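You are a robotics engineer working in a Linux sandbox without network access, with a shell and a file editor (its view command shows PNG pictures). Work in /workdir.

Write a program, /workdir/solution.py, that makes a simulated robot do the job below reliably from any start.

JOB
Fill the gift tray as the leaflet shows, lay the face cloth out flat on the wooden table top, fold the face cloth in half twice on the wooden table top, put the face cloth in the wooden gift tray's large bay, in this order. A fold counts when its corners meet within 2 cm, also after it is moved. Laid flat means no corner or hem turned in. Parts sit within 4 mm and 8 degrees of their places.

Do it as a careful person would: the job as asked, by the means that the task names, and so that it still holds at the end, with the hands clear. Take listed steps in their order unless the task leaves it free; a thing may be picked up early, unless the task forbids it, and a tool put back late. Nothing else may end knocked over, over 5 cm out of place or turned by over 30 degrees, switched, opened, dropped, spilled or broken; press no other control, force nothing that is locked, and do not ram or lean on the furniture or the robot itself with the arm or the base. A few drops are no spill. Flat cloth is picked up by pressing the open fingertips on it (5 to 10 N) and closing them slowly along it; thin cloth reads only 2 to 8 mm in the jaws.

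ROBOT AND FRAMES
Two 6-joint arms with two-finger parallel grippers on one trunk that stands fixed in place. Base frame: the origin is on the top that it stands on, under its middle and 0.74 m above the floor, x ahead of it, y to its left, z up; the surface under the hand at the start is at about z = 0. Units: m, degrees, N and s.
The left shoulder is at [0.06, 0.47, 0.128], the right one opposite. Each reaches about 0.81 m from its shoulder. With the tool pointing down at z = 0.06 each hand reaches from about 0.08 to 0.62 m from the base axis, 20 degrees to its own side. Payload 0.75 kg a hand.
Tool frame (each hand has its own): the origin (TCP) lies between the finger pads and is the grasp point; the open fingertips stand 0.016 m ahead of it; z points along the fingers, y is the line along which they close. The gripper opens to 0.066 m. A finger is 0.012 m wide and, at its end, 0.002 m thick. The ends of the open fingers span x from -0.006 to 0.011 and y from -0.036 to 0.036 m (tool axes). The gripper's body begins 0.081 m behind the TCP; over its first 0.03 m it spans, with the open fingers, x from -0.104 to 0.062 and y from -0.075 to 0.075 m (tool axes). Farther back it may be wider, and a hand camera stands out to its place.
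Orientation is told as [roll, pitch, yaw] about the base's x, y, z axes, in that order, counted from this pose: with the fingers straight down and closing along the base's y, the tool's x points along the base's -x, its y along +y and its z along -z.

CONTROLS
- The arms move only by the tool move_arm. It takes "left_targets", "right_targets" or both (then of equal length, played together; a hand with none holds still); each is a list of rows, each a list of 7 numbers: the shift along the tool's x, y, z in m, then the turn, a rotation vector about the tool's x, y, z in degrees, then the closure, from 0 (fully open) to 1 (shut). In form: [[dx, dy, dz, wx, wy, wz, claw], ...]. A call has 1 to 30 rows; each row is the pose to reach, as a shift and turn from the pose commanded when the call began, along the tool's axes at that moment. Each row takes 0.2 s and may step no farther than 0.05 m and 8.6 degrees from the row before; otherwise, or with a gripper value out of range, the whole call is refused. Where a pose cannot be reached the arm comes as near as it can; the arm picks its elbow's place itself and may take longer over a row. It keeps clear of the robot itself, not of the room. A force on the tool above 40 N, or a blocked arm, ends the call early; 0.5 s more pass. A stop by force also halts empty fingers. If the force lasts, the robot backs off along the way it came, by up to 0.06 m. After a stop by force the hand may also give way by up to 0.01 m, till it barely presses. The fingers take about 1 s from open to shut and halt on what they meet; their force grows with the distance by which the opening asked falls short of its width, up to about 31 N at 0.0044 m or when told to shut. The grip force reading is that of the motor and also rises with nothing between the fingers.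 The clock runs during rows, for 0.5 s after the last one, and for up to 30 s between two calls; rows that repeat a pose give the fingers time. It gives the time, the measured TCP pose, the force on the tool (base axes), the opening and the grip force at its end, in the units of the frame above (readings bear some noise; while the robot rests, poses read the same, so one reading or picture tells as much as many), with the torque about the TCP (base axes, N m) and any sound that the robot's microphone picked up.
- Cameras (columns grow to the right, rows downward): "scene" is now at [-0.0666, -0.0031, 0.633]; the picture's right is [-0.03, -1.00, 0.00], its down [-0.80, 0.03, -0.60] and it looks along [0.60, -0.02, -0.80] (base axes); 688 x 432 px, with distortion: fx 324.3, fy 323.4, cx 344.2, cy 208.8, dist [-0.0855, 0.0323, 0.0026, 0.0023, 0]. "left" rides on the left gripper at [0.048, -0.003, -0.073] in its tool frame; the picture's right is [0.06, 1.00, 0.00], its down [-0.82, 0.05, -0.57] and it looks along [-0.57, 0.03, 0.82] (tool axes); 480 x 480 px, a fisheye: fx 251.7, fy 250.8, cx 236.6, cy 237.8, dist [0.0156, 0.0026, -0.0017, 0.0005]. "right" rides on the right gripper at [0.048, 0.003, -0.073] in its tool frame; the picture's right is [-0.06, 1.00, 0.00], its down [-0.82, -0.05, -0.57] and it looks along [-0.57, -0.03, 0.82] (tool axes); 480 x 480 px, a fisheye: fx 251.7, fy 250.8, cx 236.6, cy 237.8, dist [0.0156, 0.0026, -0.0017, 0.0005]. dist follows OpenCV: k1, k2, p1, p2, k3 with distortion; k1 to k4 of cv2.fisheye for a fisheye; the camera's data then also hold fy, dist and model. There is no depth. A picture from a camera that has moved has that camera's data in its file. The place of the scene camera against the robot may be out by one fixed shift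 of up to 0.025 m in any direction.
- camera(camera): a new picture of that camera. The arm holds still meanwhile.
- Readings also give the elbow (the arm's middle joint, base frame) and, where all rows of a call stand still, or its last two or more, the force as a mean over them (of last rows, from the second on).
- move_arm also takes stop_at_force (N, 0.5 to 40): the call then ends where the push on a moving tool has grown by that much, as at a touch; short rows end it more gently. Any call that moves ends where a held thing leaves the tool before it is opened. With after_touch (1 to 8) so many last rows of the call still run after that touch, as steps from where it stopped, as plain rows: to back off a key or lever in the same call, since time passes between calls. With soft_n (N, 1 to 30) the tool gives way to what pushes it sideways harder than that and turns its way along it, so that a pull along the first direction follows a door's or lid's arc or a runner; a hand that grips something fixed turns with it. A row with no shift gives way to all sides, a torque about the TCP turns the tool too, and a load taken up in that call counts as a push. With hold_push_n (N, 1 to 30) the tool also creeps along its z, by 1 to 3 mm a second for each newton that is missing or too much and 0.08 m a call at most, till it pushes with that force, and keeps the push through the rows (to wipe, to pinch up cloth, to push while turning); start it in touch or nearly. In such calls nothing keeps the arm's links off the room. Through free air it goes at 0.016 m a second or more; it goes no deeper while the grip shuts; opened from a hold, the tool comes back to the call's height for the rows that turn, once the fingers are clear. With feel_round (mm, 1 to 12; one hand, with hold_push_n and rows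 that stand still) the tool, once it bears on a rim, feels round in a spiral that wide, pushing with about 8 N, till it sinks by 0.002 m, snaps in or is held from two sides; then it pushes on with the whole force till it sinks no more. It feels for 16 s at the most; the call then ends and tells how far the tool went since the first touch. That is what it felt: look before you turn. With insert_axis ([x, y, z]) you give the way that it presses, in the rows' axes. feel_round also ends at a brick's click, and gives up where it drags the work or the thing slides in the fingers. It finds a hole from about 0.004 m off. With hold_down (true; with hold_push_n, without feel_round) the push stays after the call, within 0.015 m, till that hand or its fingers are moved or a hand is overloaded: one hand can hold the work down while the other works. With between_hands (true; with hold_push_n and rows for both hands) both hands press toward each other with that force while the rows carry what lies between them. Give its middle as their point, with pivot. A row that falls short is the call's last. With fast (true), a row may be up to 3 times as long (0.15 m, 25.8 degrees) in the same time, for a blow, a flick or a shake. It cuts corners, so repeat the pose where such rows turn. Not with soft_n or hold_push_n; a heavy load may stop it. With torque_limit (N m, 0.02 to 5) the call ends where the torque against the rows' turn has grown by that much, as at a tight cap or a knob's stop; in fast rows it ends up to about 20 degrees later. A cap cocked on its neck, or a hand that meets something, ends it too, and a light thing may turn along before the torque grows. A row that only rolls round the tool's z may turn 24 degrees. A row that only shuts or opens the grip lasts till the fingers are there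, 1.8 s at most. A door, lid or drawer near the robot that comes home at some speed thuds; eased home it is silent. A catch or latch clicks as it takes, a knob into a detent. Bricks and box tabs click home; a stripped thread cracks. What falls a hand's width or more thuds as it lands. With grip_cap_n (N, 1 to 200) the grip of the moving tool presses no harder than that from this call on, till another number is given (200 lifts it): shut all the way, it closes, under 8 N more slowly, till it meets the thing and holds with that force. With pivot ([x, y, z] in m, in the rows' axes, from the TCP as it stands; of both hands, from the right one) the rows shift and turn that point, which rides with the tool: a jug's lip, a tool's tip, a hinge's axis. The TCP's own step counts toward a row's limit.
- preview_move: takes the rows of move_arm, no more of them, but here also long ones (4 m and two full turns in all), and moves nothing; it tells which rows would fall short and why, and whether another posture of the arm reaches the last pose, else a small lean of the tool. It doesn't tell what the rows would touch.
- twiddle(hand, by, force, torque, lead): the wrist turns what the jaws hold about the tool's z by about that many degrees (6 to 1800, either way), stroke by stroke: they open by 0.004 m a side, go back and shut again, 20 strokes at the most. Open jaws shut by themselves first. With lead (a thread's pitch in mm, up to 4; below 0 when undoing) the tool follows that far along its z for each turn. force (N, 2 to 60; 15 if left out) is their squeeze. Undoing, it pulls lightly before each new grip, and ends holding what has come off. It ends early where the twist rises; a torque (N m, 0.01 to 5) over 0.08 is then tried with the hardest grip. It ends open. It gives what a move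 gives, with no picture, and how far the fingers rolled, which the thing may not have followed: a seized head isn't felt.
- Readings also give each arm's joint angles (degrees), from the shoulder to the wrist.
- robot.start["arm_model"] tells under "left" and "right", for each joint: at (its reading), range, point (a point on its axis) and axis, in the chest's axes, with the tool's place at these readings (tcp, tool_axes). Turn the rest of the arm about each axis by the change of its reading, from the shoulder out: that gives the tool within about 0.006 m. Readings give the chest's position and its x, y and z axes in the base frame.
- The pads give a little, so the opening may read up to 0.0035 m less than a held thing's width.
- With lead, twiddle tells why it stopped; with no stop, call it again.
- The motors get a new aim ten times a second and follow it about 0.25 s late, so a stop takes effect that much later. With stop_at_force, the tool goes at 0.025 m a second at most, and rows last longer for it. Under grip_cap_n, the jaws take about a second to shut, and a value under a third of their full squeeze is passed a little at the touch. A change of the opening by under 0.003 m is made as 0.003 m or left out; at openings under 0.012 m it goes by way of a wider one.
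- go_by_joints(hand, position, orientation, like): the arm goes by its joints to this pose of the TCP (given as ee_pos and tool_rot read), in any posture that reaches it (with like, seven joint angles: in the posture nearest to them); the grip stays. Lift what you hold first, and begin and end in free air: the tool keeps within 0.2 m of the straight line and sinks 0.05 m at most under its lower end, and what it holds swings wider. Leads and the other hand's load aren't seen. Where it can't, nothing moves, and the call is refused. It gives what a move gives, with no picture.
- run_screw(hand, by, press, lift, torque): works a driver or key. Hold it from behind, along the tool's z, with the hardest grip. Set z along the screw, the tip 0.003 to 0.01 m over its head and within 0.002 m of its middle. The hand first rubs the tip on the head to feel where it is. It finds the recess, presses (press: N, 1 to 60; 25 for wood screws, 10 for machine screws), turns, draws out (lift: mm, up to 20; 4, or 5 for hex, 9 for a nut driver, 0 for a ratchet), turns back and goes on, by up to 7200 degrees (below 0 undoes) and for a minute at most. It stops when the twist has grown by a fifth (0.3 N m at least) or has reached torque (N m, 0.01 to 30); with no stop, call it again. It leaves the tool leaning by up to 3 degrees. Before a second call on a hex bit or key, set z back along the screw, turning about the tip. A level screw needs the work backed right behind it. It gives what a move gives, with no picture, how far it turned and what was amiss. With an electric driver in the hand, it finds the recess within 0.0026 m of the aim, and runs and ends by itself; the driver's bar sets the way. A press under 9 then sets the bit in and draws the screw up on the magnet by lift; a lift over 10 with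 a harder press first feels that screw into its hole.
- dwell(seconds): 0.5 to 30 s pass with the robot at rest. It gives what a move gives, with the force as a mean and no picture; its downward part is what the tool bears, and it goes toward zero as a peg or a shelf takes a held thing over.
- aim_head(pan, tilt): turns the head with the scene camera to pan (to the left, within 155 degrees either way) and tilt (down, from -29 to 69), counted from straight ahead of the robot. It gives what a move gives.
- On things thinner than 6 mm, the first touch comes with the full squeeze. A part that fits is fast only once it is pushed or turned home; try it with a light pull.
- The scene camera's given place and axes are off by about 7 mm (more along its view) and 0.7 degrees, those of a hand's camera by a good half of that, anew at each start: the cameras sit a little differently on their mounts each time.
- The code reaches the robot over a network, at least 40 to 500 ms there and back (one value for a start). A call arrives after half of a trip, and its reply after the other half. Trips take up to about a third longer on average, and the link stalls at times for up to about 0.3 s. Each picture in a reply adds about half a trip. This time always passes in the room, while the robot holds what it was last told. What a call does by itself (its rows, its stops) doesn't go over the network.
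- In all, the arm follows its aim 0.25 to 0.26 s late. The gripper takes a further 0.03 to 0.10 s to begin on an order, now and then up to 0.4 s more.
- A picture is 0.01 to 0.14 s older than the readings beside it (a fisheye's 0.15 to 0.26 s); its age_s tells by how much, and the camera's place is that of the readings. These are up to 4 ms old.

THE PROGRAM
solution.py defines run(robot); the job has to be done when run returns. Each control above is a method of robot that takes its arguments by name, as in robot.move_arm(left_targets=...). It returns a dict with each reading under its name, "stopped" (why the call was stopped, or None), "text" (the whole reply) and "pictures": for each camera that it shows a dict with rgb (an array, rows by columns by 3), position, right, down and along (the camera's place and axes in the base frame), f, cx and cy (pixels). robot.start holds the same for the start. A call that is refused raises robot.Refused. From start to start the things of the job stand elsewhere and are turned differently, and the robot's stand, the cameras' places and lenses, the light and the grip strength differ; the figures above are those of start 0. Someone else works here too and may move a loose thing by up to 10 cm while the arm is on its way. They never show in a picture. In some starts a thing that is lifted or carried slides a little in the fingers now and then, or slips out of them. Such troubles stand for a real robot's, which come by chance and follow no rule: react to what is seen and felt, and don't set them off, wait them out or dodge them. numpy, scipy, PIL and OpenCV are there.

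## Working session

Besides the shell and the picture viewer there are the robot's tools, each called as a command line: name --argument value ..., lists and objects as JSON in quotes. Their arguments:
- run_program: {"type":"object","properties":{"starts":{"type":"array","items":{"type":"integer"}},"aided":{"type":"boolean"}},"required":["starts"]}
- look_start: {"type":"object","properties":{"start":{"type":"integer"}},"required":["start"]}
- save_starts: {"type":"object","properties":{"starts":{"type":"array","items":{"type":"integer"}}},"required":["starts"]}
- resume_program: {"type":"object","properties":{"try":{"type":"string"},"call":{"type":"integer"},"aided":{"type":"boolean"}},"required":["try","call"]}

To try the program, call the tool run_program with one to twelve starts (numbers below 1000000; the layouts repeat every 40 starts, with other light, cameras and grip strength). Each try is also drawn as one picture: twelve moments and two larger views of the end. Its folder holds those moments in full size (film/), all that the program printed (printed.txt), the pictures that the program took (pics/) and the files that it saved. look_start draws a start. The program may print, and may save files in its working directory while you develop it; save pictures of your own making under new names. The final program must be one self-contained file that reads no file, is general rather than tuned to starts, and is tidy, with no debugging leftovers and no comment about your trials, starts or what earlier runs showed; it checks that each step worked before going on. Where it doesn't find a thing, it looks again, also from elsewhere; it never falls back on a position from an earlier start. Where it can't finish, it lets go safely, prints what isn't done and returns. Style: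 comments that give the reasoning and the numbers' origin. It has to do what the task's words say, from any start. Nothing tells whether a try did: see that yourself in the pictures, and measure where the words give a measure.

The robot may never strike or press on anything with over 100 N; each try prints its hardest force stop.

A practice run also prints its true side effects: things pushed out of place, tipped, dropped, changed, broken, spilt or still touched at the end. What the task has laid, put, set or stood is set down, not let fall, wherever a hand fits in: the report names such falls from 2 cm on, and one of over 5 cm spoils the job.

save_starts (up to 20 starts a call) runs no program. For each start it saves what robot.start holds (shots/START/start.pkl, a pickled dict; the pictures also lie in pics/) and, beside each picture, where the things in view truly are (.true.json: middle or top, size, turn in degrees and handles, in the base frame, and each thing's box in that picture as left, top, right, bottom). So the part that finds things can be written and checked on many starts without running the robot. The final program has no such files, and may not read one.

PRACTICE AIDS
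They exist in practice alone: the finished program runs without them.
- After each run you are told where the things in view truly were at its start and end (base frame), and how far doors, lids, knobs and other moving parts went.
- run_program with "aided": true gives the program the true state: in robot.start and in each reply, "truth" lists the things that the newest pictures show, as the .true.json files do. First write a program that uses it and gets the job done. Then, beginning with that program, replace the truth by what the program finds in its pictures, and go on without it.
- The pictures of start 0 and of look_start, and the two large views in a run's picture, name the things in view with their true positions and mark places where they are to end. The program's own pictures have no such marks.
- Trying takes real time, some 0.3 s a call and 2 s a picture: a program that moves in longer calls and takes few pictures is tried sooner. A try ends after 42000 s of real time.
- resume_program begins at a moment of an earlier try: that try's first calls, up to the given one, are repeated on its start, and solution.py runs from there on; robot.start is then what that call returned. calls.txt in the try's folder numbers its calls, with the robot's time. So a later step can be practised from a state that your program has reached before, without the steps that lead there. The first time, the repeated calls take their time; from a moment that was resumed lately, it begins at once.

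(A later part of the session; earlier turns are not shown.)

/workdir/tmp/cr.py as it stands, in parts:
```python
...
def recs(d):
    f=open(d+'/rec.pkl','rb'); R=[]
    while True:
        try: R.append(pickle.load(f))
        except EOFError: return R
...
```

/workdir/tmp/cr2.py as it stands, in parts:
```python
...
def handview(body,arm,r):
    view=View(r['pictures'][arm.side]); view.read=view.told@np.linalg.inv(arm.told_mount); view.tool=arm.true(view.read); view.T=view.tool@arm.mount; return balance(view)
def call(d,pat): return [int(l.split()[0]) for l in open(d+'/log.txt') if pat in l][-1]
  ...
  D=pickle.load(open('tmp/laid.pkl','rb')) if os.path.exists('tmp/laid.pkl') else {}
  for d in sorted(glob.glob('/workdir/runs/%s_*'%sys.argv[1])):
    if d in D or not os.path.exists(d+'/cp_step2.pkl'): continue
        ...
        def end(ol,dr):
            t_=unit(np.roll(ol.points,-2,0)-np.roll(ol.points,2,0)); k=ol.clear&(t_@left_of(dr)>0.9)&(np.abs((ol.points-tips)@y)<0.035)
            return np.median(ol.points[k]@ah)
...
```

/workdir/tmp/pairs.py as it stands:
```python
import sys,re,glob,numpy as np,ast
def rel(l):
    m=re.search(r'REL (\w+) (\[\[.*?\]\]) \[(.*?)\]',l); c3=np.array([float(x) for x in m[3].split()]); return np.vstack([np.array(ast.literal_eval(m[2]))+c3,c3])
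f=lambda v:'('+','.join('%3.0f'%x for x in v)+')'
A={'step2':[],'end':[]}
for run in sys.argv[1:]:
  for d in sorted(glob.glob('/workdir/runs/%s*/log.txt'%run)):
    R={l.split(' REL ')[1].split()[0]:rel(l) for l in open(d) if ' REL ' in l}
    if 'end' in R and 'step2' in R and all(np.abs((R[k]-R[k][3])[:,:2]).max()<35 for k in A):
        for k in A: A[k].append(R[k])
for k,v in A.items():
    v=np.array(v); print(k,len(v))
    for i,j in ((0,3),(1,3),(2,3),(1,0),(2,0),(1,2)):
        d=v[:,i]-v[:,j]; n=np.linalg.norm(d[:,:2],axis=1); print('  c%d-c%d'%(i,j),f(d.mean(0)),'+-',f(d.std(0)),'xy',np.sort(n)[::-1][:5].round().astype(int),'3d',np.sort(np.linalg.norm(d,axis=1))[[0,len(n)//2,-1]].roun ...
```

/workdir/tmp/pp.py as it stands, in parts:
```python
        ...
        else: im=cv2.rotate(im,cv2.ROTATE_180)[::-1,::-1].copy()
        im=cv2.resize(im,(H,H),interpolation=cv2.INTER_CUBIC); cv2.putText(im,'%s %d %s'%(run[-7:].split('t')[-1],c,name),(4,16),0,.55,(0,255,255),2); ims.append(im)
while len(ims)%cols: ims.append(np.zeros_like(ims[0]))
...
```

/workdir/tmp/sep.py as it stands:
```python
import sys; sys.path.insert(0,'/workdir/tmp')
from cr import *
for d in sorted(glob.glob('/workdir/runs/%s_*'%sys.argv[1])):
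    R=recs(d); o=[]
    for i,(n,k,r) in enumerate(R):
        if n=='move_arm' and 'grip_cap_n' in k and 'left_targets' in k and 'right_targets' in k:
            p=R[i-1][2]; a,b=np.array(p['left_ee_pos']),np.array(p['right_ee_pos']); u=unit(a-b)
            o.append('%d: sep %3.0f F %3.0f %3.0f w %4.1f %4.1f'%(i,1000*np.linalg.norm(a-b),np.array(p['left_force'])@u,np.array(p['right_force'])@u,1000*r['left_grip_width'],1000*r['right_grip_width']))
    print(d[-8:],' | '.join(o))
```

run_program --starts '[0,2,3,7,11,12,14,20,21,23,24,35]' --aided true

```text
start 0: the program ran to its end; ended at 375 s after 265 calls; force stops 0; side effects: none; picture: runs/066_start0/film.png
truly, at the start (base frame, m): wooden gift tray middle [0.31, 0.455, 0.018], turned -90.0 degrees; slatted soap dish middle [0.486, 0.535, 0.024], turned -90.0 degrees; blossom bath soap middle [0.486, 0.445, 0.021], turned -90.0 degrees; hand balm tin middle [0.479, 0.377, 0.025], turned -112.0 degrees; face cloth middle [0.468, -0.38, 0.007], its own corners [[0.454, -0.43, 0.008], [0.617, -0.527, 0.024], [0.384, -0.352, 0.008], [0.354, -0.215, 0.003]], 63% lying open; wooden table top top [0.346, 0.12, 0.0], turned -90.0 degrees; wooden gift tray's large bay top [0.31, 0.502, 0.006], turned -90.0 degrees; gift board middle [0.486, 0.45, 0.004], turned -90.0 degrees; bath gift leaflet middle [0.636, 0.55, 0.133], turned -90.0 degrees; microwave door middle [0.346, -0.804, 0.311], turned to 0.0 degrees (shut 0.0, open 100.0)
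truly, at the end (base frame, m): wooden gift tray middle [0.308, 0.456, 0.018], turned -90.0 degrees; slatted soap dish middle [0.343, 0.355, 0.022], turned -90.0 degrees; blossom bath soap middle [0.343, 0.354, 0.045], turned -90.0 degrees; hand balm tin middle [0.251, 0.355, 0.023], turned -116.0 degrees; face cloth middle [0.302, 0.505, 0.019], its own corners [[0.234, 0.577, 0.031], [0.239, 0.586, 0.025], [0.242, 0.588, 0.016], [0.245, 0.58, 0.009]], 26% lying open; wooden table top top [0.346, 0.12, 0.0], turned -90.0 degrees; wooden gift tray's large bay top [0.309, 0.503, 0.006], turned -90.0 degrees; microwave door middle [0.346, -0.804, 0.311], turned to 0.0 degrees (shut 0.0, open 100.0); gift board middle [0.486, 0.45, 0.004], turned -90.0 degrees; bath gift leaflet middle [0.636, 0.55, 0.133], turned -90.0 degrees; top left sink unit drawer middle [0.375, -0.891, 0.047], slid to 0.0 (shut 0.0, open 0.475)
truly, parts that move: microwave door turns from 0 (shut) to 100 (open) degrees: 0 at the start, 0 to 0 on the way, 0 at the end; top left sink unit drawer slides from 0 (shut) to 475 (open) mm: 0 at the start, 0 to 0 on the way, 0 at the end
The gift tray is filled, with the folded face cloth in its large bay.

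start 2: the program ran to its end; ended at 434 s after 293 calls; force stops 0; side effects: none; picture: runs/066_start2/film.png
truly, at the start (base frame, m): wooden gift tray middle [0.316, 0.34, 0.018], turned -90.0 degrees; slatted soap dish middle [0.486, 0.435, 0.024], turned -90.0 degrees; blossom bath soap middle [0.486, 0.345, 0.021], turned -90.0 degrees; hand balm tin middle [0.365, 0.549, 0.017], turned -16.0 degrees; face cloth middle [0.472, -0.449, 0.007], its own corners [[0.483, -0.5, 0.008], [0.672, -0.513, 0.024], [0.385, -0.462, 0.008], [0.296, -0.353, 0.003]], 62% lying open; wooden table top top [0.346, 0.02, 0.0], turned -90.0 degrees; wooden gift tray's large bay top [0.316, 0.387, 0.006], turned -90.0 degrees; gift board middle [0.486, 0.35, 0.004], turned -90.0 degrees
truly, at the end (base frame, m): wooden gift tray middle [0.315, 0.34, 0.018], turned -90.0 degrees; slatted soap dish middle [0.35, 0.241, 0.022], turned -90.0 degrees; blossom bath soap middle [0.35, 0.241, 0.045], turned -90.0 degrees; hand balm tin middle [0.259, 0.241, 0.023], turned -28.0 degrees; face cloth middle [0.303, 0.39, 0.019], its own corners [[0.236, 0.461, 0.035], [0.24, 0.471, 0.019], [0.246, 0.472, 0.009], [0.278, 0.42, 0.009]], 27% lying open; wooden table top top [0.346, 0.02, 0.0], turned -90.0 degrees; wooden gift tray's large bay top [0.315, 0.387, 0.006], turned -90.0 degrees; bath gift leaflet middle [0.636, 0.45, 0.133], turned -90.0 degrees; gift board middle [0.486, 0.35, 0.004], turned -90.0 degrees; microwave door middle [0.346, -0.904, 0.311], turned to 0.0 degrees (shut 0.0, open 100.0)
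truly, parts that move: microwave door turns from 0 (shut) to 100 (open) degrees: 0 at the start, 0 to 0 on the way, 0 at the end
The gift tray is filled, with the folded face cloth in its large bay.

start 3: the program ran to its end; ended at 454 s after 338 calls; force stops 0; side effects: none; picture: runs/066_start3/film.png
truly, at the start (base frame, m): wooden gift tray middle [0.316, 0.44, 0.018], turned -90.0 degrees; slatted soap dish middle [0.485, 0.568, 0.024], turned -19.0 degrees; blossom bath soap middle [0.486, 0.445, 0.021], turned -90.0 degrees; hand balm tin middle [0.486, 0.36, 0.025], turned -90.0 degrees; face cloth middle [0.404, -0.328, 0.007], its own corners [[0.391, -0.378, 0.008], [0.556, -0.472, 0.024], [0.319, -0.301, 0.008], [0.287, -0.164, 0.003]], 62% lying open; wooden table top top [0.346, 0.12, 0.0], turned -90.0 degrees; wooden gift tray's large bay top [0.316, 0.487, 0.006], turned -90.0 degrees; gift board middle [0.486, 0.45, 0.004], turned -90.0 degrees
truly, at the end (base frame, m): wooden gift tray middle [0.317, 0.439, 0.018], turned -90.0 degrees; slatted soap dish middle [0.353, 0.341, 0.022], turned -90.0 degrees; blossom bath soap middle [0.353, 0.342, 0.045], turned -90.0 degrees; hand balm tin middle [0.261, 0.339, 0.023], turned -92.0 degrees; face cloth middle [0.308, 0.493, 0.019], its own corners [[0.249, 0.565, 0.032], [0.253, 0.578, 0.022], [0.248, 0.578, 0.017], [0.246, 0.568, 0.009]], 27% lying open; wooden table top top [0.346, 0.12, 0.0], turned -90.0 degrees; wooden gift tray's large bay top [0.317, 0.486, 0.006], turned -90.0 degrees; microwave door middle [0.346, -0.804, 0.311], turned to 0.0 degrees (shut 0.0, open 100.0); gift board middle [0.486, 0.45, 0.004], turned -90.0 degrees; microwave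 turntable middle [0.511, -0.812, 0.219], turned to 0.0 degrees (shut 0.0, open 90.0); bath gift leaflet middle [0.642, 0.558, 0.133], turned -89.0 degrees; top left sink unit drawer middle [0.375, -0.891, 0.047], slid to 0.0 (shut 0.0, open 0.475)
truly, parts that move: microwave door turns from 0 (shut) to 100 (open) degrees: 0 at the start, 0 to 0 on the way, 0 at the end; top left sink unit drawer slides from 0 (shut) to 475 (open) mm: 0 at the start, 0 to 0 on the way, 0 at the end; microwave turntable turns from 0 (shut) to 90 (open) degrees: 0 at the start, 0 to 0 on the way, 0 at the end
The gift tray is filled, with the folded face cloth in its large bay.

start 7: the program ran to its end; ended at 359 s after 244 calls; force stops 0; side effects: none; picture: runs/066_start7/film.png
truly, at the start (base frame, m): wooden gift tray middle [0.313, 0.457, 0.018], turned -90.0 degrees; slatted soap dish middle [0.486, 0.535, 0.024], turned -90.0 degrees; blossom bath soap middle [0.486, 0.445, 0.021], turned -90.0 degrees; hand balm tin middle [0.485, 0.304, 0.022], turned 140.0 degrees; face cloth middle [0.493, -0.362, 0.007], its own corners [[0.492, -0.414, 0.008], [0.672, -0.471, 0.024], [0.405, -0.354, 0.008], [0.345, -0.227, 0.003]], 62% lying open; wooden table top top [0.346, 0.12, 0.0], turned -90.0 degrees; wooden gift tray's large bay top [0.313, 0.504, 0.006], turned -90.0 degrees; gift board middle [0.486, 0.45, 0.004], turned -90.0 degrees; bath gift leaflet middle [0.64, 0.553, 0.133], turned -91.0 degrees
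truly, at the end (base frame, m): wooden gift tray middle [0.313, 0.457, 0.018], turned -91.0 degrees; slatted soap dish middle [0.348, 0.357, 0.022], turned -90.0 degrees; blossom bath soap middle [0.347, 0.357, 0.045], turned -90.0 degrees; hand balm tin middle [0.255, 0.357, 0.023], turned 148.0 degrees; face cloth middle [0.304, 0.51, 0.018], its own corners [[0.24, 0.584, 0.03], [0.24, 0.594, 0.022], [0.245, 0.592, 0.014], [0.243, 0.58, 0.009]], 27% lying open; wooden table top top [0.346, 0.12, 0.0], turned -90.0 degrees; wooden gift tray's large bay top [0.313, 0.504, 0.006], turned -91.0 degrees; microwave door middle [0.346, -0.804, 0.311], turned to 0.0 degrees (shut 0.0, open 100.0); gift board middle [0.486, 0.45, 0.004], turned -90.0 degrees; bath gift leaflet middle [0.64, 0.553, 0.133], turned -91.0 degrees; top left sink unit drawer middle [0.375, -0.891, 0.047], slid to 0.0 (shut 0.0, open 0.475)
truly, parts that move: microwave door turns from 0 (shut) to 100 (open) degrees: 0 at the start, 0 to 0 on the way, 0 at the end; top left sink unit drawer slides from 0 (shut) to 475 (open) mm: 0 at the start, 0 to 0 on the way, 0 at the end
The gift tray is filled, with the folded face cloth in its large bay.

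start 11: the program ran to its end; ended at 388 s after 301 calls; force stops 0; side effects: none; picture: runs/066_start11/film.png
truly, at the start (base frame, m): wooden gift tray middle [0.309, 0.423, 0.018], turned -88.0 degrees; slatted soap dish middle [0.486, 0.535, 0.024], turned -90.0 degrees; blossom bath soap middle [0.486, 0.445, 0.021], turned -90.0 degrees; hand balm tin middle [0.432, 0.208, 0.017], turned -79.0 degrees; face cloth middle [0.463, -0.336, 0.007], its own corners [[0.469, -0.388, 0.008], [0.656, -0.419, 0.024], [0.374, -0.341, 0.008], [0.297, -0.224, 0.003]], 62% lying open; wooden table top top [0.346, 0.12, 0.0], turned -90.0 degrees; wooden gift tray's large bay top [0.307, 0.47, 0.006], turned -88.0 degrees; gift board middle [0.486, 0.45, 0.004], turned -90.0 degrees
truly, at the end (base frame, m): wooden gift tray middle [0.312, 0.422, 0.018], turned -88.0 degrees; slatted soap dish middle [0.351, 0.323, 0.022], turned -88.0 degrees; blossom bath soap middle [0.351, 0.323, 0.045], turned -88.0 degrees; hand balm tin middle [0.26, 0.321, 0.023], turned -63.0 degrees; face cloth middle [0.303, 0.477, 0.019], its own corners [[0.227, 0.541, 0.032], [0.235, 0.556, 0.023], [0.239, 0.557, 0.015], [0.244, 0.548, 0.009]], 26% lying open; wooden table top top [0.346, 0.12, 0.0], turned -90.0 degrees; wooden gift tray's large bay top [0.31, 0.469, 0.006], turned -88.0 degrees; microwave door middle [0.346, -0.804, 0.311], turned to 0.0 degrees (shut 0.0, open 100.0); gift board middle [0.486, 0.45, 0.004], turned -90.0 degrees; bath gift leaflet middle [0.636, 0.55, 0.133], turned -90.0 degrees; top left sink unit drawer middle [0.375, -0.891, 0.047], slid to 0.0 (shut 0.0, open 0.475)
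truly, parts that move: microwave door turns from 0 (shut) to 100 (open) degrees: 0 at the start, 0 to 0 on the way, 0 at the end; top left sink unit drawer slides from 0 (shut) to 475 (open) mm: 0 at the start, 0 to 0 on the way, 0 at the end
The gift tray is filled, with the folded face cloth in its large bay.

start 12: the program ran to its end; ended at 387 s after 251 calls; force stops 0; side effects: none; picture: runs/066_start12/film.png
truly, at the start (base frame, m): wooden gift tray middle [0.316, 0.44, 0.018], turned -90.0 degrees; slatted soap dish middle [0.486, 0.535, 0.024], turned -90.0 degrees; blossom bath soap middle [0.487, 0.47, 0.021], turned 89.0 degrees; hand balm tin middle [0.466, 0.306, 0.023], turned -118.0 degrees; face cloth middle [0.471, -0.358, 0.007], its own corners [[0.455, -0.408, 0.008], [0.614, -0.511, 0.024], [0.387, -0.327, 0.008], [0.363, -0.189, 0.003]], 62% lying open; wooden table top top [0.346, 0.12, 0.0], turned -90.0 degrees; wooden gift tray's large bay top [0.316, 0.487, 0.006], turned -90.0 degrees; gift board middle [0.486, 0.45, 0.004], turned -90.0 degrees; bath gift leaflet middle [0.647, 0.534, 0.133], turned -89.0 degrees
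truly, at the end (base frame, m): wooden gift tray middle [0.316, 0.439, 0.018], turned -90.0 degrees; slatted soap dish middle [0.352, 0.339, 0.022], turned -90.0 degrees; blossom bath soap middle [0.351, 0.34, 0.045], turned 90.0 degrees; hand balm tin middle [0.26, 0.339, 0.023], turned -117.0 degrees; face cloth middle [0.31, 0.493, 0.02], its own corners [[0.244, 0.561, 0.03], [0.239, 0.566, 0.022], [0.245, 0.57, 0.016], [0.239, 0.562, 0.009]], 25% lying open; wooden table top top [0.346, 0.12, 0.0], turned -90.0 degrees; wooden gift tray's large bay top [0.316, 0.486, 0.006], turned -90.0 degrees; microwave door middle [0.346, -0.804, 0.311], turned to 0.0 degrees (shut 0.0, open 100.0); gift board middle [0.486, 0.45, 0.004], turned -90.0 degrees; bath gift leaflet middle [0.647, 0.534, 0.133], turned -89.0 degrees
truly, parts that move: microwave door turns from 0 (shut) to 100 (open) degrees: 0 at the start, 0 to 0 on the way, 0 at the end; top left sink unit drawer slides from 0 (shut) to 475 (open) mm: 0 at the start, 0 to 0 on the way, 0 at the end
The gift tray is filled, with the folded face cloth in its large bay.

start 14: the program ran to its end; ended at 477 s after 336 calls; force stops 0; side effects: none; picture: runs/066_start14/film.png
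truly, at the start (base frame, m): wooden gift tray middle [0.316, 0.44, 0.018], turned -90.0 degrees; slatted soap dish middle [0.486, 0.535, 0.024], turned -90.0 degrees; blossom bath soap middle [0.486, 0.445, 0.021], turned -90.0 degrees; hand balm tin middle [0.577, 0.254, 0.017], turned 152.0 degrees; face cloth middle [0.401, -0.354, 0.007], its own corners [[0.41, -0.405, 0.008], [0.598, -0.423, 0.024], [0.312, -0.364, 0.008], [0.227, -0.253, 0.003]], 62% lying open; wooden table top top [0.346, 0.12, 0.0], turned -90.0 degrees; wooden gift tray's large bay top [0.316, 0.487, 0.006], turned -90.0 degrees; gift board middle [0.486, 0.45, 0.004], turned -90.0 degrees
truly, at the end (base frame, m): wooden gift tray middle [0.316, 0.44, 0.018], turned -90.0 degrees; slatted soap dish middle [0.353, 0.34, 0.022], turned -90.0 degrees; blossom bath soap middle [0.351, 0.34, 0.045], turned -90.0 degrees; hand balm tin middle [0.26, 0.34, 0.023], turned 166.0 degrees; face cloth middle [0.311, 0.491, 0.019], its own corners [[0.242, 0.559, 0.03], [0.244, 0.571, 0.021], [0.244, 0.568, 0.015], [0.235, 0.553, 0.009]], 26% lying open; wooden table top top [0.346, 0.12, 0.0], turned -90.0 degrees; wooden gift tray's large bay top [0.316, 0.487, 0.006], turned -90.0 degrees; microwave door middle [0.346, -0.804, 0.311], turned to 0.0 degrees (shut 0.0, open 100.0); gift board middle [0.486, 0.45, 0.004], turned -90.0 degrees; bath gift leaflet middle [0.644, 0.539, 0.133], turned -91.0 degrees; top left sink unit drawer middle [0.375, -0.891, 0.047], slid to 0.0 (shut 0.0, open 0.475)
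truly, parts that move: microwave door turns from 0 (shut) to 100 (open) degrees: 0 at the start, 0 to 0 on the way, 0 at the end; microwave turntable turns from 0 (shut) to 90 (open) degrees: 0 at the start, 0 to 0 on the way, 0 at the end; top left sink unit drawer slides from 0 (shut) to 475 (open) mm: 0 at the start, 0 to 0 on the way, 0 at the end
The gift tray is filled, with the folded face cloth in its large bay.

start 20: the program ran to its end; ended at 342 s after 250 calls; force stops 0; side effects: none; picture: runs/066_start20/film.png
truly, at the start (base frame, m): wooden gift tray middle [0.312, 0.409, 0.018], turned -90.0 degrees; slatted soap dish middle [0.486, 0.535, 0.024], turned -90.0 degrees; blossom bath soap middle [0.486, 0.445, 0.021], turned -90.0 degrees; hand balm tin middle [0.447, 0.666, 0.017], turned 26.0 degrees; face cloth middle [0.452, -0.368, 0.007], its own corners [[0.453, -0.42, 0.008], [0.637, -0.467, 0.024], [0.363, -0.366, 0.008], [0.295, -0.243, 0.003]], 62% lying open; wooden table top top [0.346, 0.12, 0.0], turned -90.0 degrees; wooden gift tray's large bay top [0.312, 0.456, 0.006], turned -90.0 degrees; microwave door middle [0.346, -0.804, 0.311], turned to 0.0 degrees (shut 0.0, open 100.0); gift board middle [0.486, 0.45, 0.004], turned -90.0 degrees; top left sink unit drawer middle [0.375, -0.891, 0.047], slid to 0.0 (shut 0.0, open 0.475)
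truly, at the end (base frame, m): wooden gift tray middle [0.31, 0.409, 0.018], turned -91.0 degrees; slatted soap dish middle [0.343, 0.309, 0.022], turned -91.0 degrees; blossom bath soap middle [0.344, 0.309, 0.045], turned -90.0 degrees; hand balm tin middle [0.253, 0.31, 0.023], turned 16.0 degrees; face cloth middle [0.306, 0.462, 0.02], its own corners [[0.246, 0.537, 0.031], [0.256, 0.551, 0.022], [0.25, 0.551, 0.016], [0.257, 0.541, 0.009]], 27% lying open; wooden table top top [0.346, 0.12, 0.0], turned -90.0 degrees; wooden gift tray's large bay top [0.31, 0.456, 0.006], turned -91.0 degrees; microwave door middle [0.346, -0.804, 0.311], turned to 0.0 degrees (shut 0.0, open 100.0); gift board middle [0.486, 0.45, 0.004], turned -90.0 degrees; bath gift leaflet middle [0.636, 0.55, 0.133], turned -90.0 degrees; top left sink unit drawer middle [0.375, -0.891, 0.047], slid to 0.0 (shut 0.0, open 0.475)
truly, parts that move: microwave door turns from 0 (shut) to 100 (open) degrees: 0 at the start, 0 to 0 on the way, 0 at the end; top left sink unit drawer slides from 0 (shut) to 475 (open) mm: 0 at the start, 0 to 0 on the way, 0 at the end
The gift tray is filled, with the folded face cloth in its large bay.

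start 21: the program ran to its end; ended at 188 s after 136 calls; force stops 0; side effects: none; picture: runs/066_start21/film.png
truly, at the start (base frame, m): wooden gift tray middle [0.312, 0.37, 0.018], turned -91.0 degrees; slatted soap dish middle [0.486, 0.485, 0.024], turned -90.0 degrees; blossom bath soap middle [0.486, 0.395, 0.021], turned -90.0 degrees; hand balm tin middle [0.473, 0.274, 0.025], turned -45.0 degrees; face cloth middle [0.463, -0.382, 0.007], its own corners [[0.467, -0.433, 0.008], [0.652, -0.47, 0.024], [0.374, -0.383, 0.008], [0.3, -0.264, 0.003]], 62% lying open; wooden table top top [0.346, 0.07, 0.0], turned -90.0 degrees; wooden gift tray's large bay top [0.313, 0.417, 0.006], turned -91.0 degrees; gift board middle [0.486, 0.4, 0.004], turned -90.0 degrees; bath gift leaflet middle [0.636, 0.5, 0.133], turned -90.0 degrees
truly, at the end (base frame, m): wooden gift tray middle [0.311, 0.368, 0.018], turned -92.0 degrees; slatted soap dish middle [0.343, 0.267, 0.022], turned -92.0 degrees; blossom bath soap middle [0.342, 0.265, 0.045], turned -92.0 degrees; hand balm tin middle [0.48, 0.239, 0.023], turned 1.0 degrees; face cloth middle [0.463, -0.382, 0.007], its own corners [[0.467, -0.433, 0.008], [0.652, -0.47, 0.024], [0.374, -0.383, 0.008], [0.3, -0.264, 0.003]], 62% lying open; wooden table top top [0.346, 0.07, 0.0], turned -90.0 degrees; wooden gift tray's large bay top [0.313, 0.415, 0.006], turned -92.0 degrees; microwave door middle [0.346, -0.854, 0.311], turned to 0.0 degrees (shut 0.0, open 100.0); gift board middle [0.486, 0.4, 0.004], turned -90.0 degrees; bath gift leaflet middle [0.636, 0.5, 0.133], turned -90.0 degrees
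truly, parts that move: microwave door turns from 0 (shut) to 100 (open) degrees: 0 at the start, 0 to 0 on the way, 0 at the end; microwave turntable turns from 0 (shut) to 90 (open) degrees: 0 at the start, 0 to 0 on the way, 0 at the end
Not done: fill the gift tray; spread the face cloth, fold it twice and put it in the large bay.  Reason: the tin is not in its place.

start 23: the program ran to its end; ended at 390 s after 253 calls; force stops 0; side effects: none; picture: runs/066_start23/film.png
truly, at the start (base frame, m): wooden gift tray middle [0.316, 0.44, 0.018], turned -90.0 degrees; slatted soap dish middle [0.486, 0.535, 0.024], turned -90.0 degrees; blossom bath soap middle [0.486, 0.445, 0.021], turned -90.0 degrees; hand balm tin middle [0.37, 0.23, 0.017], turned 72.0 degrees; face cloth middle [0.362, -0.399, 0.007], its own corners [[0.351, -0.45, 0.008], [0.517, -0.54, 0.024], [0.277, -0.374, 0.008], [0.242, -0.238, 0.003]], 61% lying open; wooden table top top [0.346, 0.12, 0.0], turned -90.0 degrees; wooden gift tray's large bay top [0.316, 0.487, 0.006], turned -90.0 degrees; gift board middle [0.486, 0.45, 0.004], turned -90.0 degrees
truly, at the end (base frame, m): wooden gift tray middle [0.317, 0.44, 0.018], turned -90.0 degrees; slatted soap dish middle [0.354, 0.34, 0.022], turned -90.0 degrees; blossom bath soap middle [0.353, 0.34, 0.045], turned -90.0 degrees; hand balm tin middle [0.262, 0.34, 0.023], turned 82.0 degrees; face cloth middle [0.308, 0.491, 0.019], its own corners [[0.238, 0.559, 0.032], [0.236, 0.566, 0.022], [0.24, 0.568, 0.017], [0.241, 0.557, 0.009]], 26% lying open; wooden table top top [0.346, 0.12, 0.0], turned -90.0 degrees; wooden gift tray's large bay top [0.317, 0.487, 0.006], turned -90.0 degrees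; microwave door middle [0.346, -0.804, 0.311], turned to 0.0 degrees (shut 0.0, open 100.0); gift board middle [0.486, 0.45, 0.004], turned -90.0 degrees; bath gift leaflet middle [0.636, 0.55, 0.133], turned -90.0 degrees
truly, parts that move: top left sink unit drawer slides from 0 (shut) to 475 (open) mm: 0 at the start, 0 to 0 on the way, 0 at the end; microwave door turns from 0 (shut) to 100 (open) degrees: 0 at the start, 0 to 0 on the way, 0 at the end
The gift tray is filled, with the folded face cloth in its large bay.

start 24: the program ran to its end; ended at 112 s after 83 calls; force stops 0; side effects: none; picture: runs/066_start24/film.png
truly, at the start (base frame, m): wooden gift tray middle [0.31, 0.444, 0.018], turned -91.0 degrees; slatted soap dish middle [0.486, 0.535, 0.024], turned -90.0 degrees; blossom bath soap middle [0.486, 0.445, 0.021], turned -90.0 degrees; hand balm tin middle [0.487, 0.377, 0.025], turned 139.0 degrees; face cloth middle [0.459, -0.385, 0.007], its own corners [[0.447, -0.435, 0.008], [0.611, -0.529, 0.024], [0.374, -0.358, 0.008], [0.342, -0.222, 0.003]], 62% lying open; wooden table top top [0.346, 0.12, 0.0], turned -90.0 degrees; wooden gift tray's large bay top [0.31, 0.491, 0.006], turned -91.0 degrees; gift board middle [0.486, 0.45, 0.004], turned -90.0 degrees
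truly, at the end (base frame, m): wooden gift tray middle [0.31, 0.444, 0.018], turned -91.0 degrees; slatted soap dish middle [0.388, 0.448, 0.035], turned -92.0 degrees; blossom bath soap middle [0.486, 0.445, 0.021], turned -90.0 degrees; hand balm tin middle [0.487, 0.377, 0.025], turned 139.0 degrees; face cloth middle [0.459, -0.385, 0.007], its own corners [[0.447, -0.435, 0.008], [0.611, -0.529, 0.024], [0.374, -0.358, 0.008], [0.342, -0.222, 0.003]], 62% lying open; wooden table top top [0.346, 0.12, 0.0], turned -90.0 degrees; wooden gift tray's large bay top [0.31, 0.491, 0.006], turned -91.0 degrees; microwave door middle [0.346, -0.804, 0.311], turned to 0.0 degrees (shut 0.0, open 100.0); gift board middle [0.486, 0.45, 0.004], turned -90.0 degrees; bath gift leaflet middle [0.648, 0.551, 0.133], turned -91.0 degrees; top left sink unit drawer middle [0.375, -0.891, 0.047], slid to 0.0 (shut 0.0, open 0.475)
truly, parts that move: microwave door turns from 0 (shut) to 100 (open) degrees: 0 at the start, 0 to 0 on the way, 0 at the end; top left sink unit drawer slides from 0 (shut) to 475 (open) mm: 0 at the start, 0 to 0 on the way, 0 at the end
Trying again, since the soap dish is out of reach
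Not done: fill the gift tray; spread the face cloth, fold it twice and put it in the large bay.  Reason: the soap dish is not in its place.

start 35: the program ran to its end; ended at 295 s after 248 calls; force stops 0; side effects: none; picture: runs/066_start35/film.png
truly, at the start (base frame, m): wooden gift tray middle [0.311, 0.374, 0.018], turned 92.0 degrees; slatted soap dish middle [0.486, 0.535, 0.024], turned -90.0 degrees; blossom bath soap middle [0.486, 0.445, 0.021], turned -90.0 degrees; hand balm tin middle [0.475, 0.38, 0.025], turned 170.0 degrees; face cloth middle [0.414, -0.384, 0.007], its own corners [[0.399, -0.434, 0.008], [0.559, -0.535, 0.024], [0.33, -0.354, 0.008], [0.304, -0.216, 0.003]], 62% lying open; wooden table top top [0.346, 0.12, 0.0], turned -90.0 degrees; wooden gift tray's large bay top [0.313, 0.327, 0.006], turned 92.0 degrees; gift board middle [0.486, 0.45, 0.004], turned -90.0 degrees; bath gift leaflet middle [0.649, 0.556, 0.133], turned -89.0 degrees
truly, at the end (base frame, m): wooden gift tray middle [0.311, 0.374, 0.018], turned 92.0 degrees; slatted soap dish middle [0.269, 0.472, 0.022], turned -88.0 degrees; blossom bath soap middle [0.268, 0.472, 0.045], turned -87.0 degrees; hand balm tin middle [0.362, 0.475, 0.023], turned 170.0 degrees; face cloth middle [0.243, -0.027, 0.015], its own corners [[0.166, -0.064, 0.036], [0.18, -0.067, 0.047], [0.165, 0.076, 0.017], [0.167, 0.071, 0.003]], 31% lying open; wooden table top top [0.346, 0.12, 0.0], turned -90.0 degrees; wooden gift tray's large bay top [0.313, 0.327, 0.006], turned 92.0 degrees; microwave door middle [0.346, -0.804, 0.311], turned to 0.0 degrees (shut 0.0, open 100.0); gift board middle [0.486, 0.45, 0.004], turned -90.0 degrees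; bath gift leaflet middle [0.649, 0.556, 0.133], turned -89.0 degrees; top left sink unit drawer middle [0.375, -0.891, 0.047], slid to 0.0 (shut 0.0, open 0.475)
truly, parts that move: microwave door turns from 0 (shut) to 100 (open) degrees: 0 at the start, 0 to 0 on the way, 0 at the end; top left sink unit drawer slides from 0 (shut) to 475 (open) mm: 0 at the start, 0 to 0 on the way, 0 at the end
Trying again, since the face cloth's edge is hidden
Not done: spread the face cloth, fold it twice and put it in the large bay.  Reason: the face cloth is not laid out flat.
```

```bash
cd /workdir; python3 tmp/fs.py 066; python3 tmp/pairs.py 066; python3 tmp/sep.py 066; grep -h PARTS runs/066_*/log.txt | cut -c11-
```

```text
066/0    F1 w(  5,  6) L( -6,  2) R(  8,  6) drift(  2,  0) | F2 w( 10) c0( -7,-11) c1( -5,  4) c2( -9,  1) max 15 | ST w( 17) d0( -4,  8) d2(  6,  7) max 14  
066/11   F1 w(  5,  5) L( -7,  4) R( -2, 10) drift(  1, -5) | F2 w(  8) c0(-12, -5) c1(-11,  7) c2( -9,  4) max 13 | ST w( 20) d0( -5, -2) d2(  4,  5) max 20 presweep 
066/12   F1 w(  5,  5) L( -1, 10) R( -1, 13) drift( -0,  2) | F2 w(  7) c0( -7,  2) c1( -8, 11) c2( -3, 10) max 14 | ST w( 19) d0( 12, -3) d2(  9, -2) max 10  
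066/14   F1 w(  5,  5) L( -1,  7) R( -2, 12) drift( -3, -2) | F2 w(  8) c0(  5,-20) c1( -8,  4) c2( -3,  7) max 28 | ST w( 24) d0(  2, 26) d2( 12,  8) max 20 sweep; sweep; sweep 
066/2    F1 w(  5,  6) L( -4,  6) R(  2, 12) drift(  2, -2) | F2 w( 15) c0(-13, -5) c1(-13,  5) c2( -6,  7) max 14 | ST w( 20) d0(-29, 46) d2(-26, 45) max 64  
066/20   F1 w(  5,  5) L( -9,  4) R( 12, -1) drift(  3,  0) | F2 w( 11) c0(-15,-16) c1( -2,  5) c2(-10,  2) max 24 | ST w( 22) d0(  4, 12) d2(  3,  8) max 17  
066/21    
066/23   F1 w(  6,  5) L( -6,  7) R( -6, 12) drift(  3,  2) | F2 w(  8) c0( -6, -1) c1( -8, 11) c2( -8,  7) max 14 | ST w( 21) d0(  3,  3) d2(  7,  4) max 11 presweep 
066/24     the soap dish is out of reach
066/3    F1 w(  7,  6) L(  3,  9) R(  8,  9) drift(  2, -2) | F2 w( 14) c0( -4,-10) c1(  5,  6) c2( -1,  5) max 18 | ST w( 18) d0(  7,  7) d2(  3,  5) max 14 presweep 
066/35   F1 w(  4,  8) L( -2,  5) R( 14, -3) drift(  2, -7)   the face cloth's edge is hidden
066/7    F1 w(  5,  5) L( -2,  6) R( -1, 12) drift(  1,  1) | F2 w(  8) c0( -6, -4) c1( -8,  8) c2( -4,  6) max 12 | ST w( 19) d0(  3,  8) d2(  6,  6) max 14 presweep 
f1L ( -4,  6)+-(  3,  2) f1R (  3,  8)+-(  6,  5) e2 ( -7, -8)+-(  5,  7) c1 ( -6,  7)+-(  5,  3) st ( -1, 12)+-( 11, 15) end ( 17, 20)+-(  5, 16)
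step2 8
  c0-c3 ( -7, -8, 24) +- (  6,  7,  9) xy [22 21 13 13 11] 3d [22 24 51]
  c1-c3 ( -6,  7, 12) +- (  5,  3,  1) xy [14 14 13 11  9] 3d [13 17 19]
  c2-c3 ( -6,  5,  6) +- (  3,  3,  0) xy [11 11 10 10  9] 3d [ 8 11 12]
  c1-c0 (  1, 15,-12) +- (  8,  5,  9) xy [27 24 18 15 12] 3d [13 16 44]
  c2-c0 (  1, 13,-18) +- (  4,  6,  8) xy [28 19 15 12 10] 3d [17 18 49]
  c1-c2 (  0,  2,  6) +- (  5,  2,  1) xy [8 6 6 5 5] 3d [ 6  8 11]
end 8
  c0-c3 ( -4, -1, 22) +- (  8,  4,  1) xy [18 12 11  9  5] 3d [22 23 29]
  c1-c3 ( -1, 10, 13) +- (  6,  4,  1) xy [20 14 12 12 10] 3d [14 18 23]
  c2-c3 (  0, 10,  7) +- (  5,  2,  1) xy [17 12 12 11 10] 3d [11 13 18]
  c1-c0 (  3, 11, -9) +- (  5,  3,  1) xy [17 17 14 12 10] 3d [11 15 19]
  c2-c0 (  4, 11,-15) +- (  4,  3,  1) xy [20 15 14 13  9] 3d [17 20 26]
  c1-c2 ( -1, -0,  7) +- (  4,  2,  1) xy [7 6 5 5 4] 3d [ 7  9 10]
6_start0 173: sep 224 F   5  -1 w  5.1  4.8 | 199: sep 243 F   6  -0 w  4.8  5.8
_start11 206: sep 222 F   3  -4 w  5.2  4.8 | 232: sep 244 F   2  -1 w  4.8  5.2
_start12 159: sep 217 F   3   0 w  7.5  4.6 | 184: sep 241 F   4  -2 w  5.0  5.3
_start14 219: sep 221 F   3  -4 w  4.9  4.7 | 245: sep 246 F   6  -3 w  4.7  4.7
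6_start2 199: sep 215 F   2  -0 w  5.5  4.7 | 225: sep 246 F   2  -2 w  4.9  5.9
_start20 155: sep 225 F   4  -1 w  4.8  4.6 | 181: sep 247 F   2  -1 w  5.1  5.3
_start21 
_start23 158: sep 233 F   3   2 w  5.5  4.8 | 184: sep 251 F   6   0 w  5.9  4.9
_start24 
6_start3 241: sep 227 F   2   0 w  5.5  4.8 | 267: sep 254 F   6  -1 w  6.7  6.0
_start35 162: sep 227 F   4  -3 w  5.4  4.5 | 188: sep 251 F   7  -3 w  4.5  7.8
6_start7 151: sep 229 F   4   0 w  4.7  4.6 | 175: sep 252 F   2  -1 w  4.9  4.7
PARTS  dish [1 -1.3 22] y0 t0 soap [2 -1.3 45] y0 t0 tin [1 -1 23] y-26 t0
PARTS  dish [0.3 -0.8 22] y0 t0 soap [0.3 -0.8 45] y0 t0 tin [-0.9 0.5 23] y25 t0
PARTS  dish [-0 -0.3 22] y0 t0 soap [-1 -1.3 45] y0 t0 tin [-0 -0 23] y-27 t0
PARTS  dish [-0 0.7 22] y0 t0 soap [-0 -1.3 45] y0 t0 tin [-0 -0 23] y76 t0
PARTS  dish [-1 -1.3 22] y0 t0 soap [-1 -1.3 45] y0 t0 tin [-1 0 23] y62 t0
PARTS  dish [-0.6 -1.6 22] y0 t0 soap [-0.6 -0.6 45] y1 t0 tin [-0 0.7 23] y-73 t0
PARTS  dish [-0.2 -0.8 22] y0 t0 soap [1.9 -1.7 45] y0 t0 tin [23 229.4 23] y-87 t88
PARTS  dish [-0 0.7 22] y0 t0 soap [-0 -0.3 45] y0 t0 tin [-0 1 23] y-8 t0
PARTS  dish [-105.4 41.6 35] y-1 t25 soap [-104.1 139.7 21] y1 t0 tin [-36.1 234.1 25] y50 t0
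PARTS  dish [-2 -0.3 22] y0 t0 soap [-3 -0.3 45] y0 t0 tin [-0 -0 23] y-2 t0
PARTS  dish [-0.6 2.3 22] y0 t0 soap [-0.6 3.3 45] y1 t0 tin [-0.8 1.5 23] y78 t0
PARTS  dish [-0.6 0.4 22] y1 t0 soap [-0.6 -0.6 45] y1 t0 tin [1 -0.2 23] y59 t0
```

```bash
cd /workdir && for s in 20 35 0; do sed -n '/CHECKPOINT step0/,/CHECKPOINT step1/p' runs/066_start$s/log.txt | grep -E "see right|landed right|pinched right|REL|held \[2" | cut -c1-170; echo; done; python3 tmp/pp.py 4 380 066_start20:175,187,194,201 066_start35:182,194,201,208
```

```text
173 232.7   see right area 0.0099 c1[-0.7 1.8] | true [[149, -205, 3], [443, -215, 3], [458, 85, 3], [158, 92, 3]] 1.0
180 241.0 landed right [4.0 2.7 6.9] [-1.0, -1.3, 10.9]
181 245.0 pinched right w 0.0053 [430.6 -184.8 6.6] 11.3
187 250.7   see right area 0.0096 c0[-0.2 -0.1] | true [[162, -206, 3], [255, -188, 95], [277, 97, 84], [176, 94, 3]] 0.52
191 255.6 fold1 held [24.9 30.5] end err [-1.1 0.6 -0.7]
195 256.7 REL laid1 [[-17, -291, 0], [7, -281, 19], [29, 7, 9]] [182.0 91.0 3.0] max 302 top 0.028 0.48
201 266.4 REL step1 [[-20, -292, 0], [-8, -294, 12], [-9, 5, 13]] [185.0 90.0 3.0] max 299 top 0.025 0.5

180 226.9   see right area 0.0104 c1[-1.6 2.2] | true [[150, -208, 3], [447, -206, 3], [444, 94, 3], [147, 89, 3]] 1.0
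187 235.0 landed right [-0.6 0.8 4.3] [-3.7, -2.7, 11.0]
188 238.6 pinched right w 0.0078 [430.7 -177.8 4.0] 9.9
194 244.6   see right area 0.0095 c0[-1.7 1.4] c1[-8.6 -1.2] | true [[167, -211, 3], [267, -192, 86], [267, 94, 82], [163, 89, 3]] 0.55
198 249.2 fold1 held [22.8 34.4] end err [-0.1 0.5 0.9]
202 250.3 REL laid1 [[7, -300, 0], [33, -283, 20], [35, 10, 9]] [165.0 86.0 3.0] max 311 top 0.025 0.5
208 259.6 REL step1 [[2, -298, 0], [16, -293, 15], [-3, 5, 14]] [168.0 91.0 3.0] max 303 top 0.024 0.52

191 259.5   see right area 0.0101 c1[0.0 1.8] | true [[146, -207, 3], [442, -211, 3], [445, 90, 3], [146, 89, 3]] 1.0
198 267.8 landed right [3.4 3.9 6.5] [0.7, 0.0, 10.6]
199 272.2 pinched right w 0.0058 [429.9 -179.5 6.4] 10.6
205 277.9   see right area 0.0104 c0[-1.0 0.9] | true [[163, -210, 3], [257, -187, 91], [265, 92, 86], [166, 91, 3]] 0.52
209 283.3 fold1 held [26.0 30.9] end err [-0.1 0.3 0.4]
213 284.5 REL laid1 [[2, -301, 0], [19, -286, 19], [31, 5, 11]] [169.0 91.0 3.0] max 307 top 0.026 0.48
219 294.3 REL step1 [[0, -299, 0], [8, -293, 10], [-6, 2, 13]] [171.0 87.0 3.0] max 301 top 0.024 0.5
```

View /workdir/tmp/m.png

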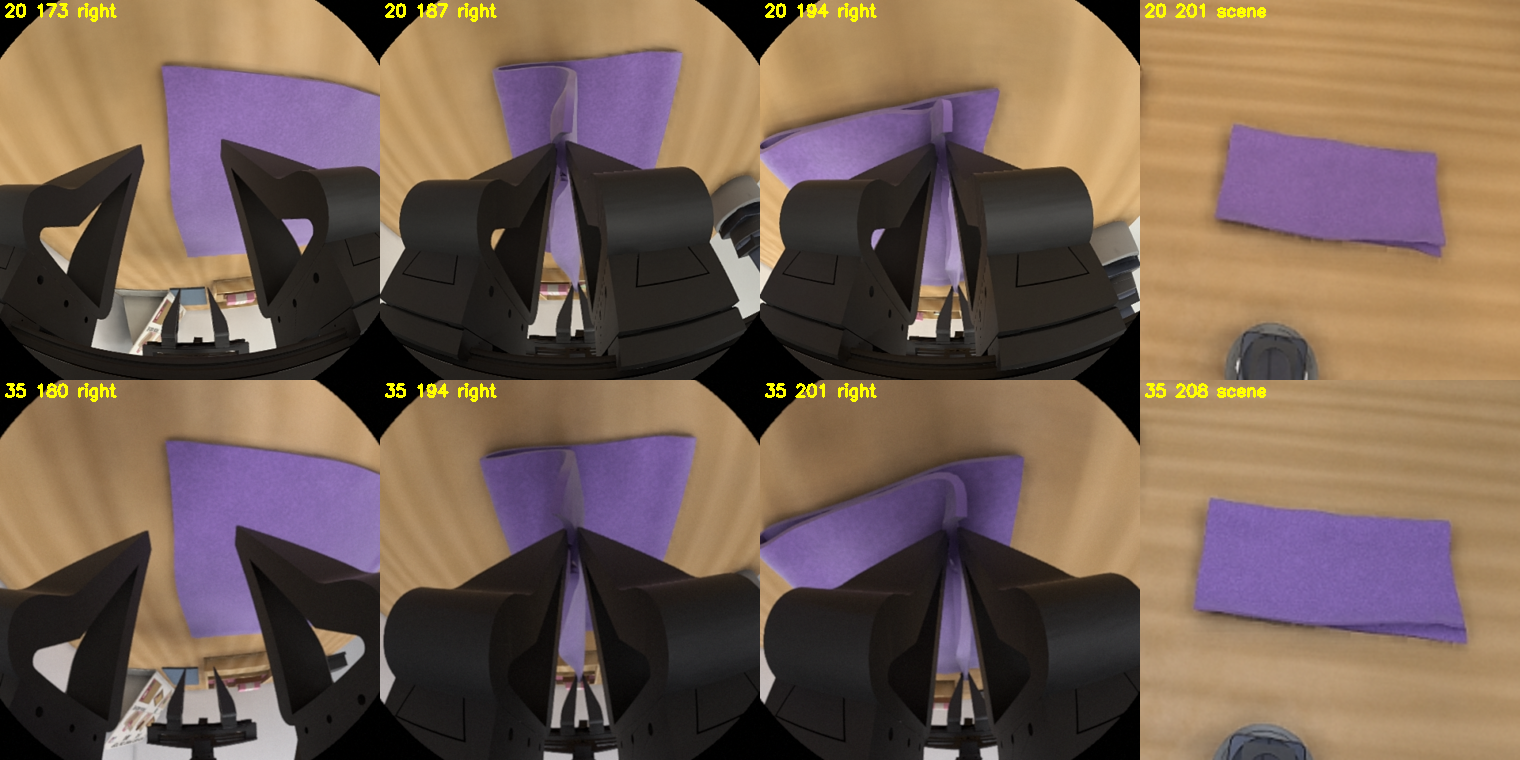

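```bash
cd /workdir && cat > tmp/zz.py <<'E'
import sys; sys.path.insert(0,'/workdir/tmp')
from cr import *
# zz.py cols x0,y0,size,H run:call,call : crops of hand pictures
cols=int(sys.argv[1]); x0,y0,S,H=map(int,sys.argv[2].split(',')); ims=[]
for spec in sys.argv[3:]:
    run,calls=spec.split(':'); R=recs('/workdir/runs/'+run)
    for c in calls.split(','):
        c=min((i for i in range(1,len(R)) if R[i][0]=='camera'),key=lambda i:abs(i-int(c))); n=R[c][1]['camera']
        im=np.asarray(R[c][2]['pictures'][n]['rgb'],np.uint8)[y0:y0+S,x0:x0+S,::-1]; im=cv2.resize(im,(H,H),interpolation=cv2.INTER_CUBIC); cv2.putText(im,'%s %d %s'%(run.replace('_start','/'),c,n),(4,16),0,.55,(0,255,255),2); ims.append(im)
while len(ims)%cols: ims.append(ims[0]*0)
cv2.imwrite('/workdir/tmp/m.png',np.vstack([np.hstack(ims[i:i+cols]) for i in range(0,len(ims),cols)]))
E
python3 tmp/zz.py 4 160,60,160,340 066_start20:187,194 066_start35:194,201 066_start0:205,212 066_start7:181,187; sed -i 's/(np.abs((ol.points-tips)@y)<0.035)/(np.abs((ol.points-tips)@y)<0.035)\&((ol.points-tips)@dr>0.012)/' tmp/cr2.py; python3 tmp/cr2.py 066
```

```text
065_start10 | [3.2 144.6 11.2 30.6 -4.1] | [-0.6 148.0 10.6 29.0 -1.0]
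065_start11 | [6.2 nan nan nan -3.0] | [0.3 148.7 -5.9 31.4 -1.0]
065_start13 | [3.0 nan nan nan -2.0] | [0.0 149.3 1.6 30.8 -3.0]
065_start14 | [5.7 nan nan nan -2.2] | [-3.1 143.7 -1.8 27.0 0.9]
065_start15 | [2.2 nan nan nan -1.1] | [0.6 150.5 0.1 29.4 0.1]
065_start16 | [5.3 148.1 -5.6 29.8 1.1] | [2.6 152.2 -4.3 31.4 1.1]
065_start18 | [8.2 nan nan nan -3.1] | [-1.8 149.7 5.3 29.3 3.0]
065_start19 | [-0.1 144.5 2.8 27.2 2.0] | [-8.1 142.2 2.3 24.3 -2.0]
065_start26 | [0.3 147.7 -4.4 28.1 1.0] | [-12.4 139.6 -5.7 34.9 -2.0]
065_start28 | [2.0 147.4 5.0 28.2 2.1] | [-8.5 141.7 7.3 32.8 3.4]
/065_start6 | [5.3 146.6 5.9 31.9 0.1] | [8.0 144.6 3.2 24.3 1.2]
/065_start9 | [7.0 nan nan nan -1.0] | [3.0 146.0 4.6 32.8 0.0]
/066_start0 | [-6.0 nan nan nan 2.0] | [8.0 147.1 1.9 23.0 0.0]
066_start11 | [-7.1 nan nan nan 1.0] | [-2.4 146.6 -6.5 31.0 -5.0]
066_start12 | [-1.5 nan nan nan -0.1] | [-1.3 151.0 -5.8 29.4 2.0]
066_start14 | [-0.9 nan nan nan -3.0] | [-1.8 144.7 -1.6 27.3 -2.0]
/066_start2 | [-3.9 nan nan nan 2.0] | [2.2 148.9 2.3 31.4 -2.0]
066_start20 | [-9.3 nan nan nan 3.1] | [12.1 145.9 3.3 24.7 0.1]
066_start23 | [-6.0 nan nan nan 3.0] | [-6.0 145.1 5.1 29.1 2.0]
/066_start3 | [3.3 144.0 5.0 28.9 1.9] | [8.3 146.0 4.9 21.5 -1.9]
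/066_start7 | [-1.8 144.5 4.5 26.0 1.0] | [-0.7 150.2 1.4 30.3 0.9]
l [ 1.    0.34  0.01  0.91 -0.26] [  0.52788526 -74.85994222] 2.4095050157470714 3.2351259510783974 2.3807738901784417
r [ 1.    0.42  0.18 -0.57 -0.01] [   0.76447038 -112.25845079] 5.842606887076639 6.631605210163138 5.348860814436596
numpy/_core/fromnumeric.py:3860: RuntimeWarning: Mean of empty slice.
  return _methods._mean(a, axis=axis, dtype=dtype,
numpy/_core/_methods.py:144: RuntimeWarning: invalid value encountered in scalar divide
  ret = ret.dtype.type(ret / rcount)
```

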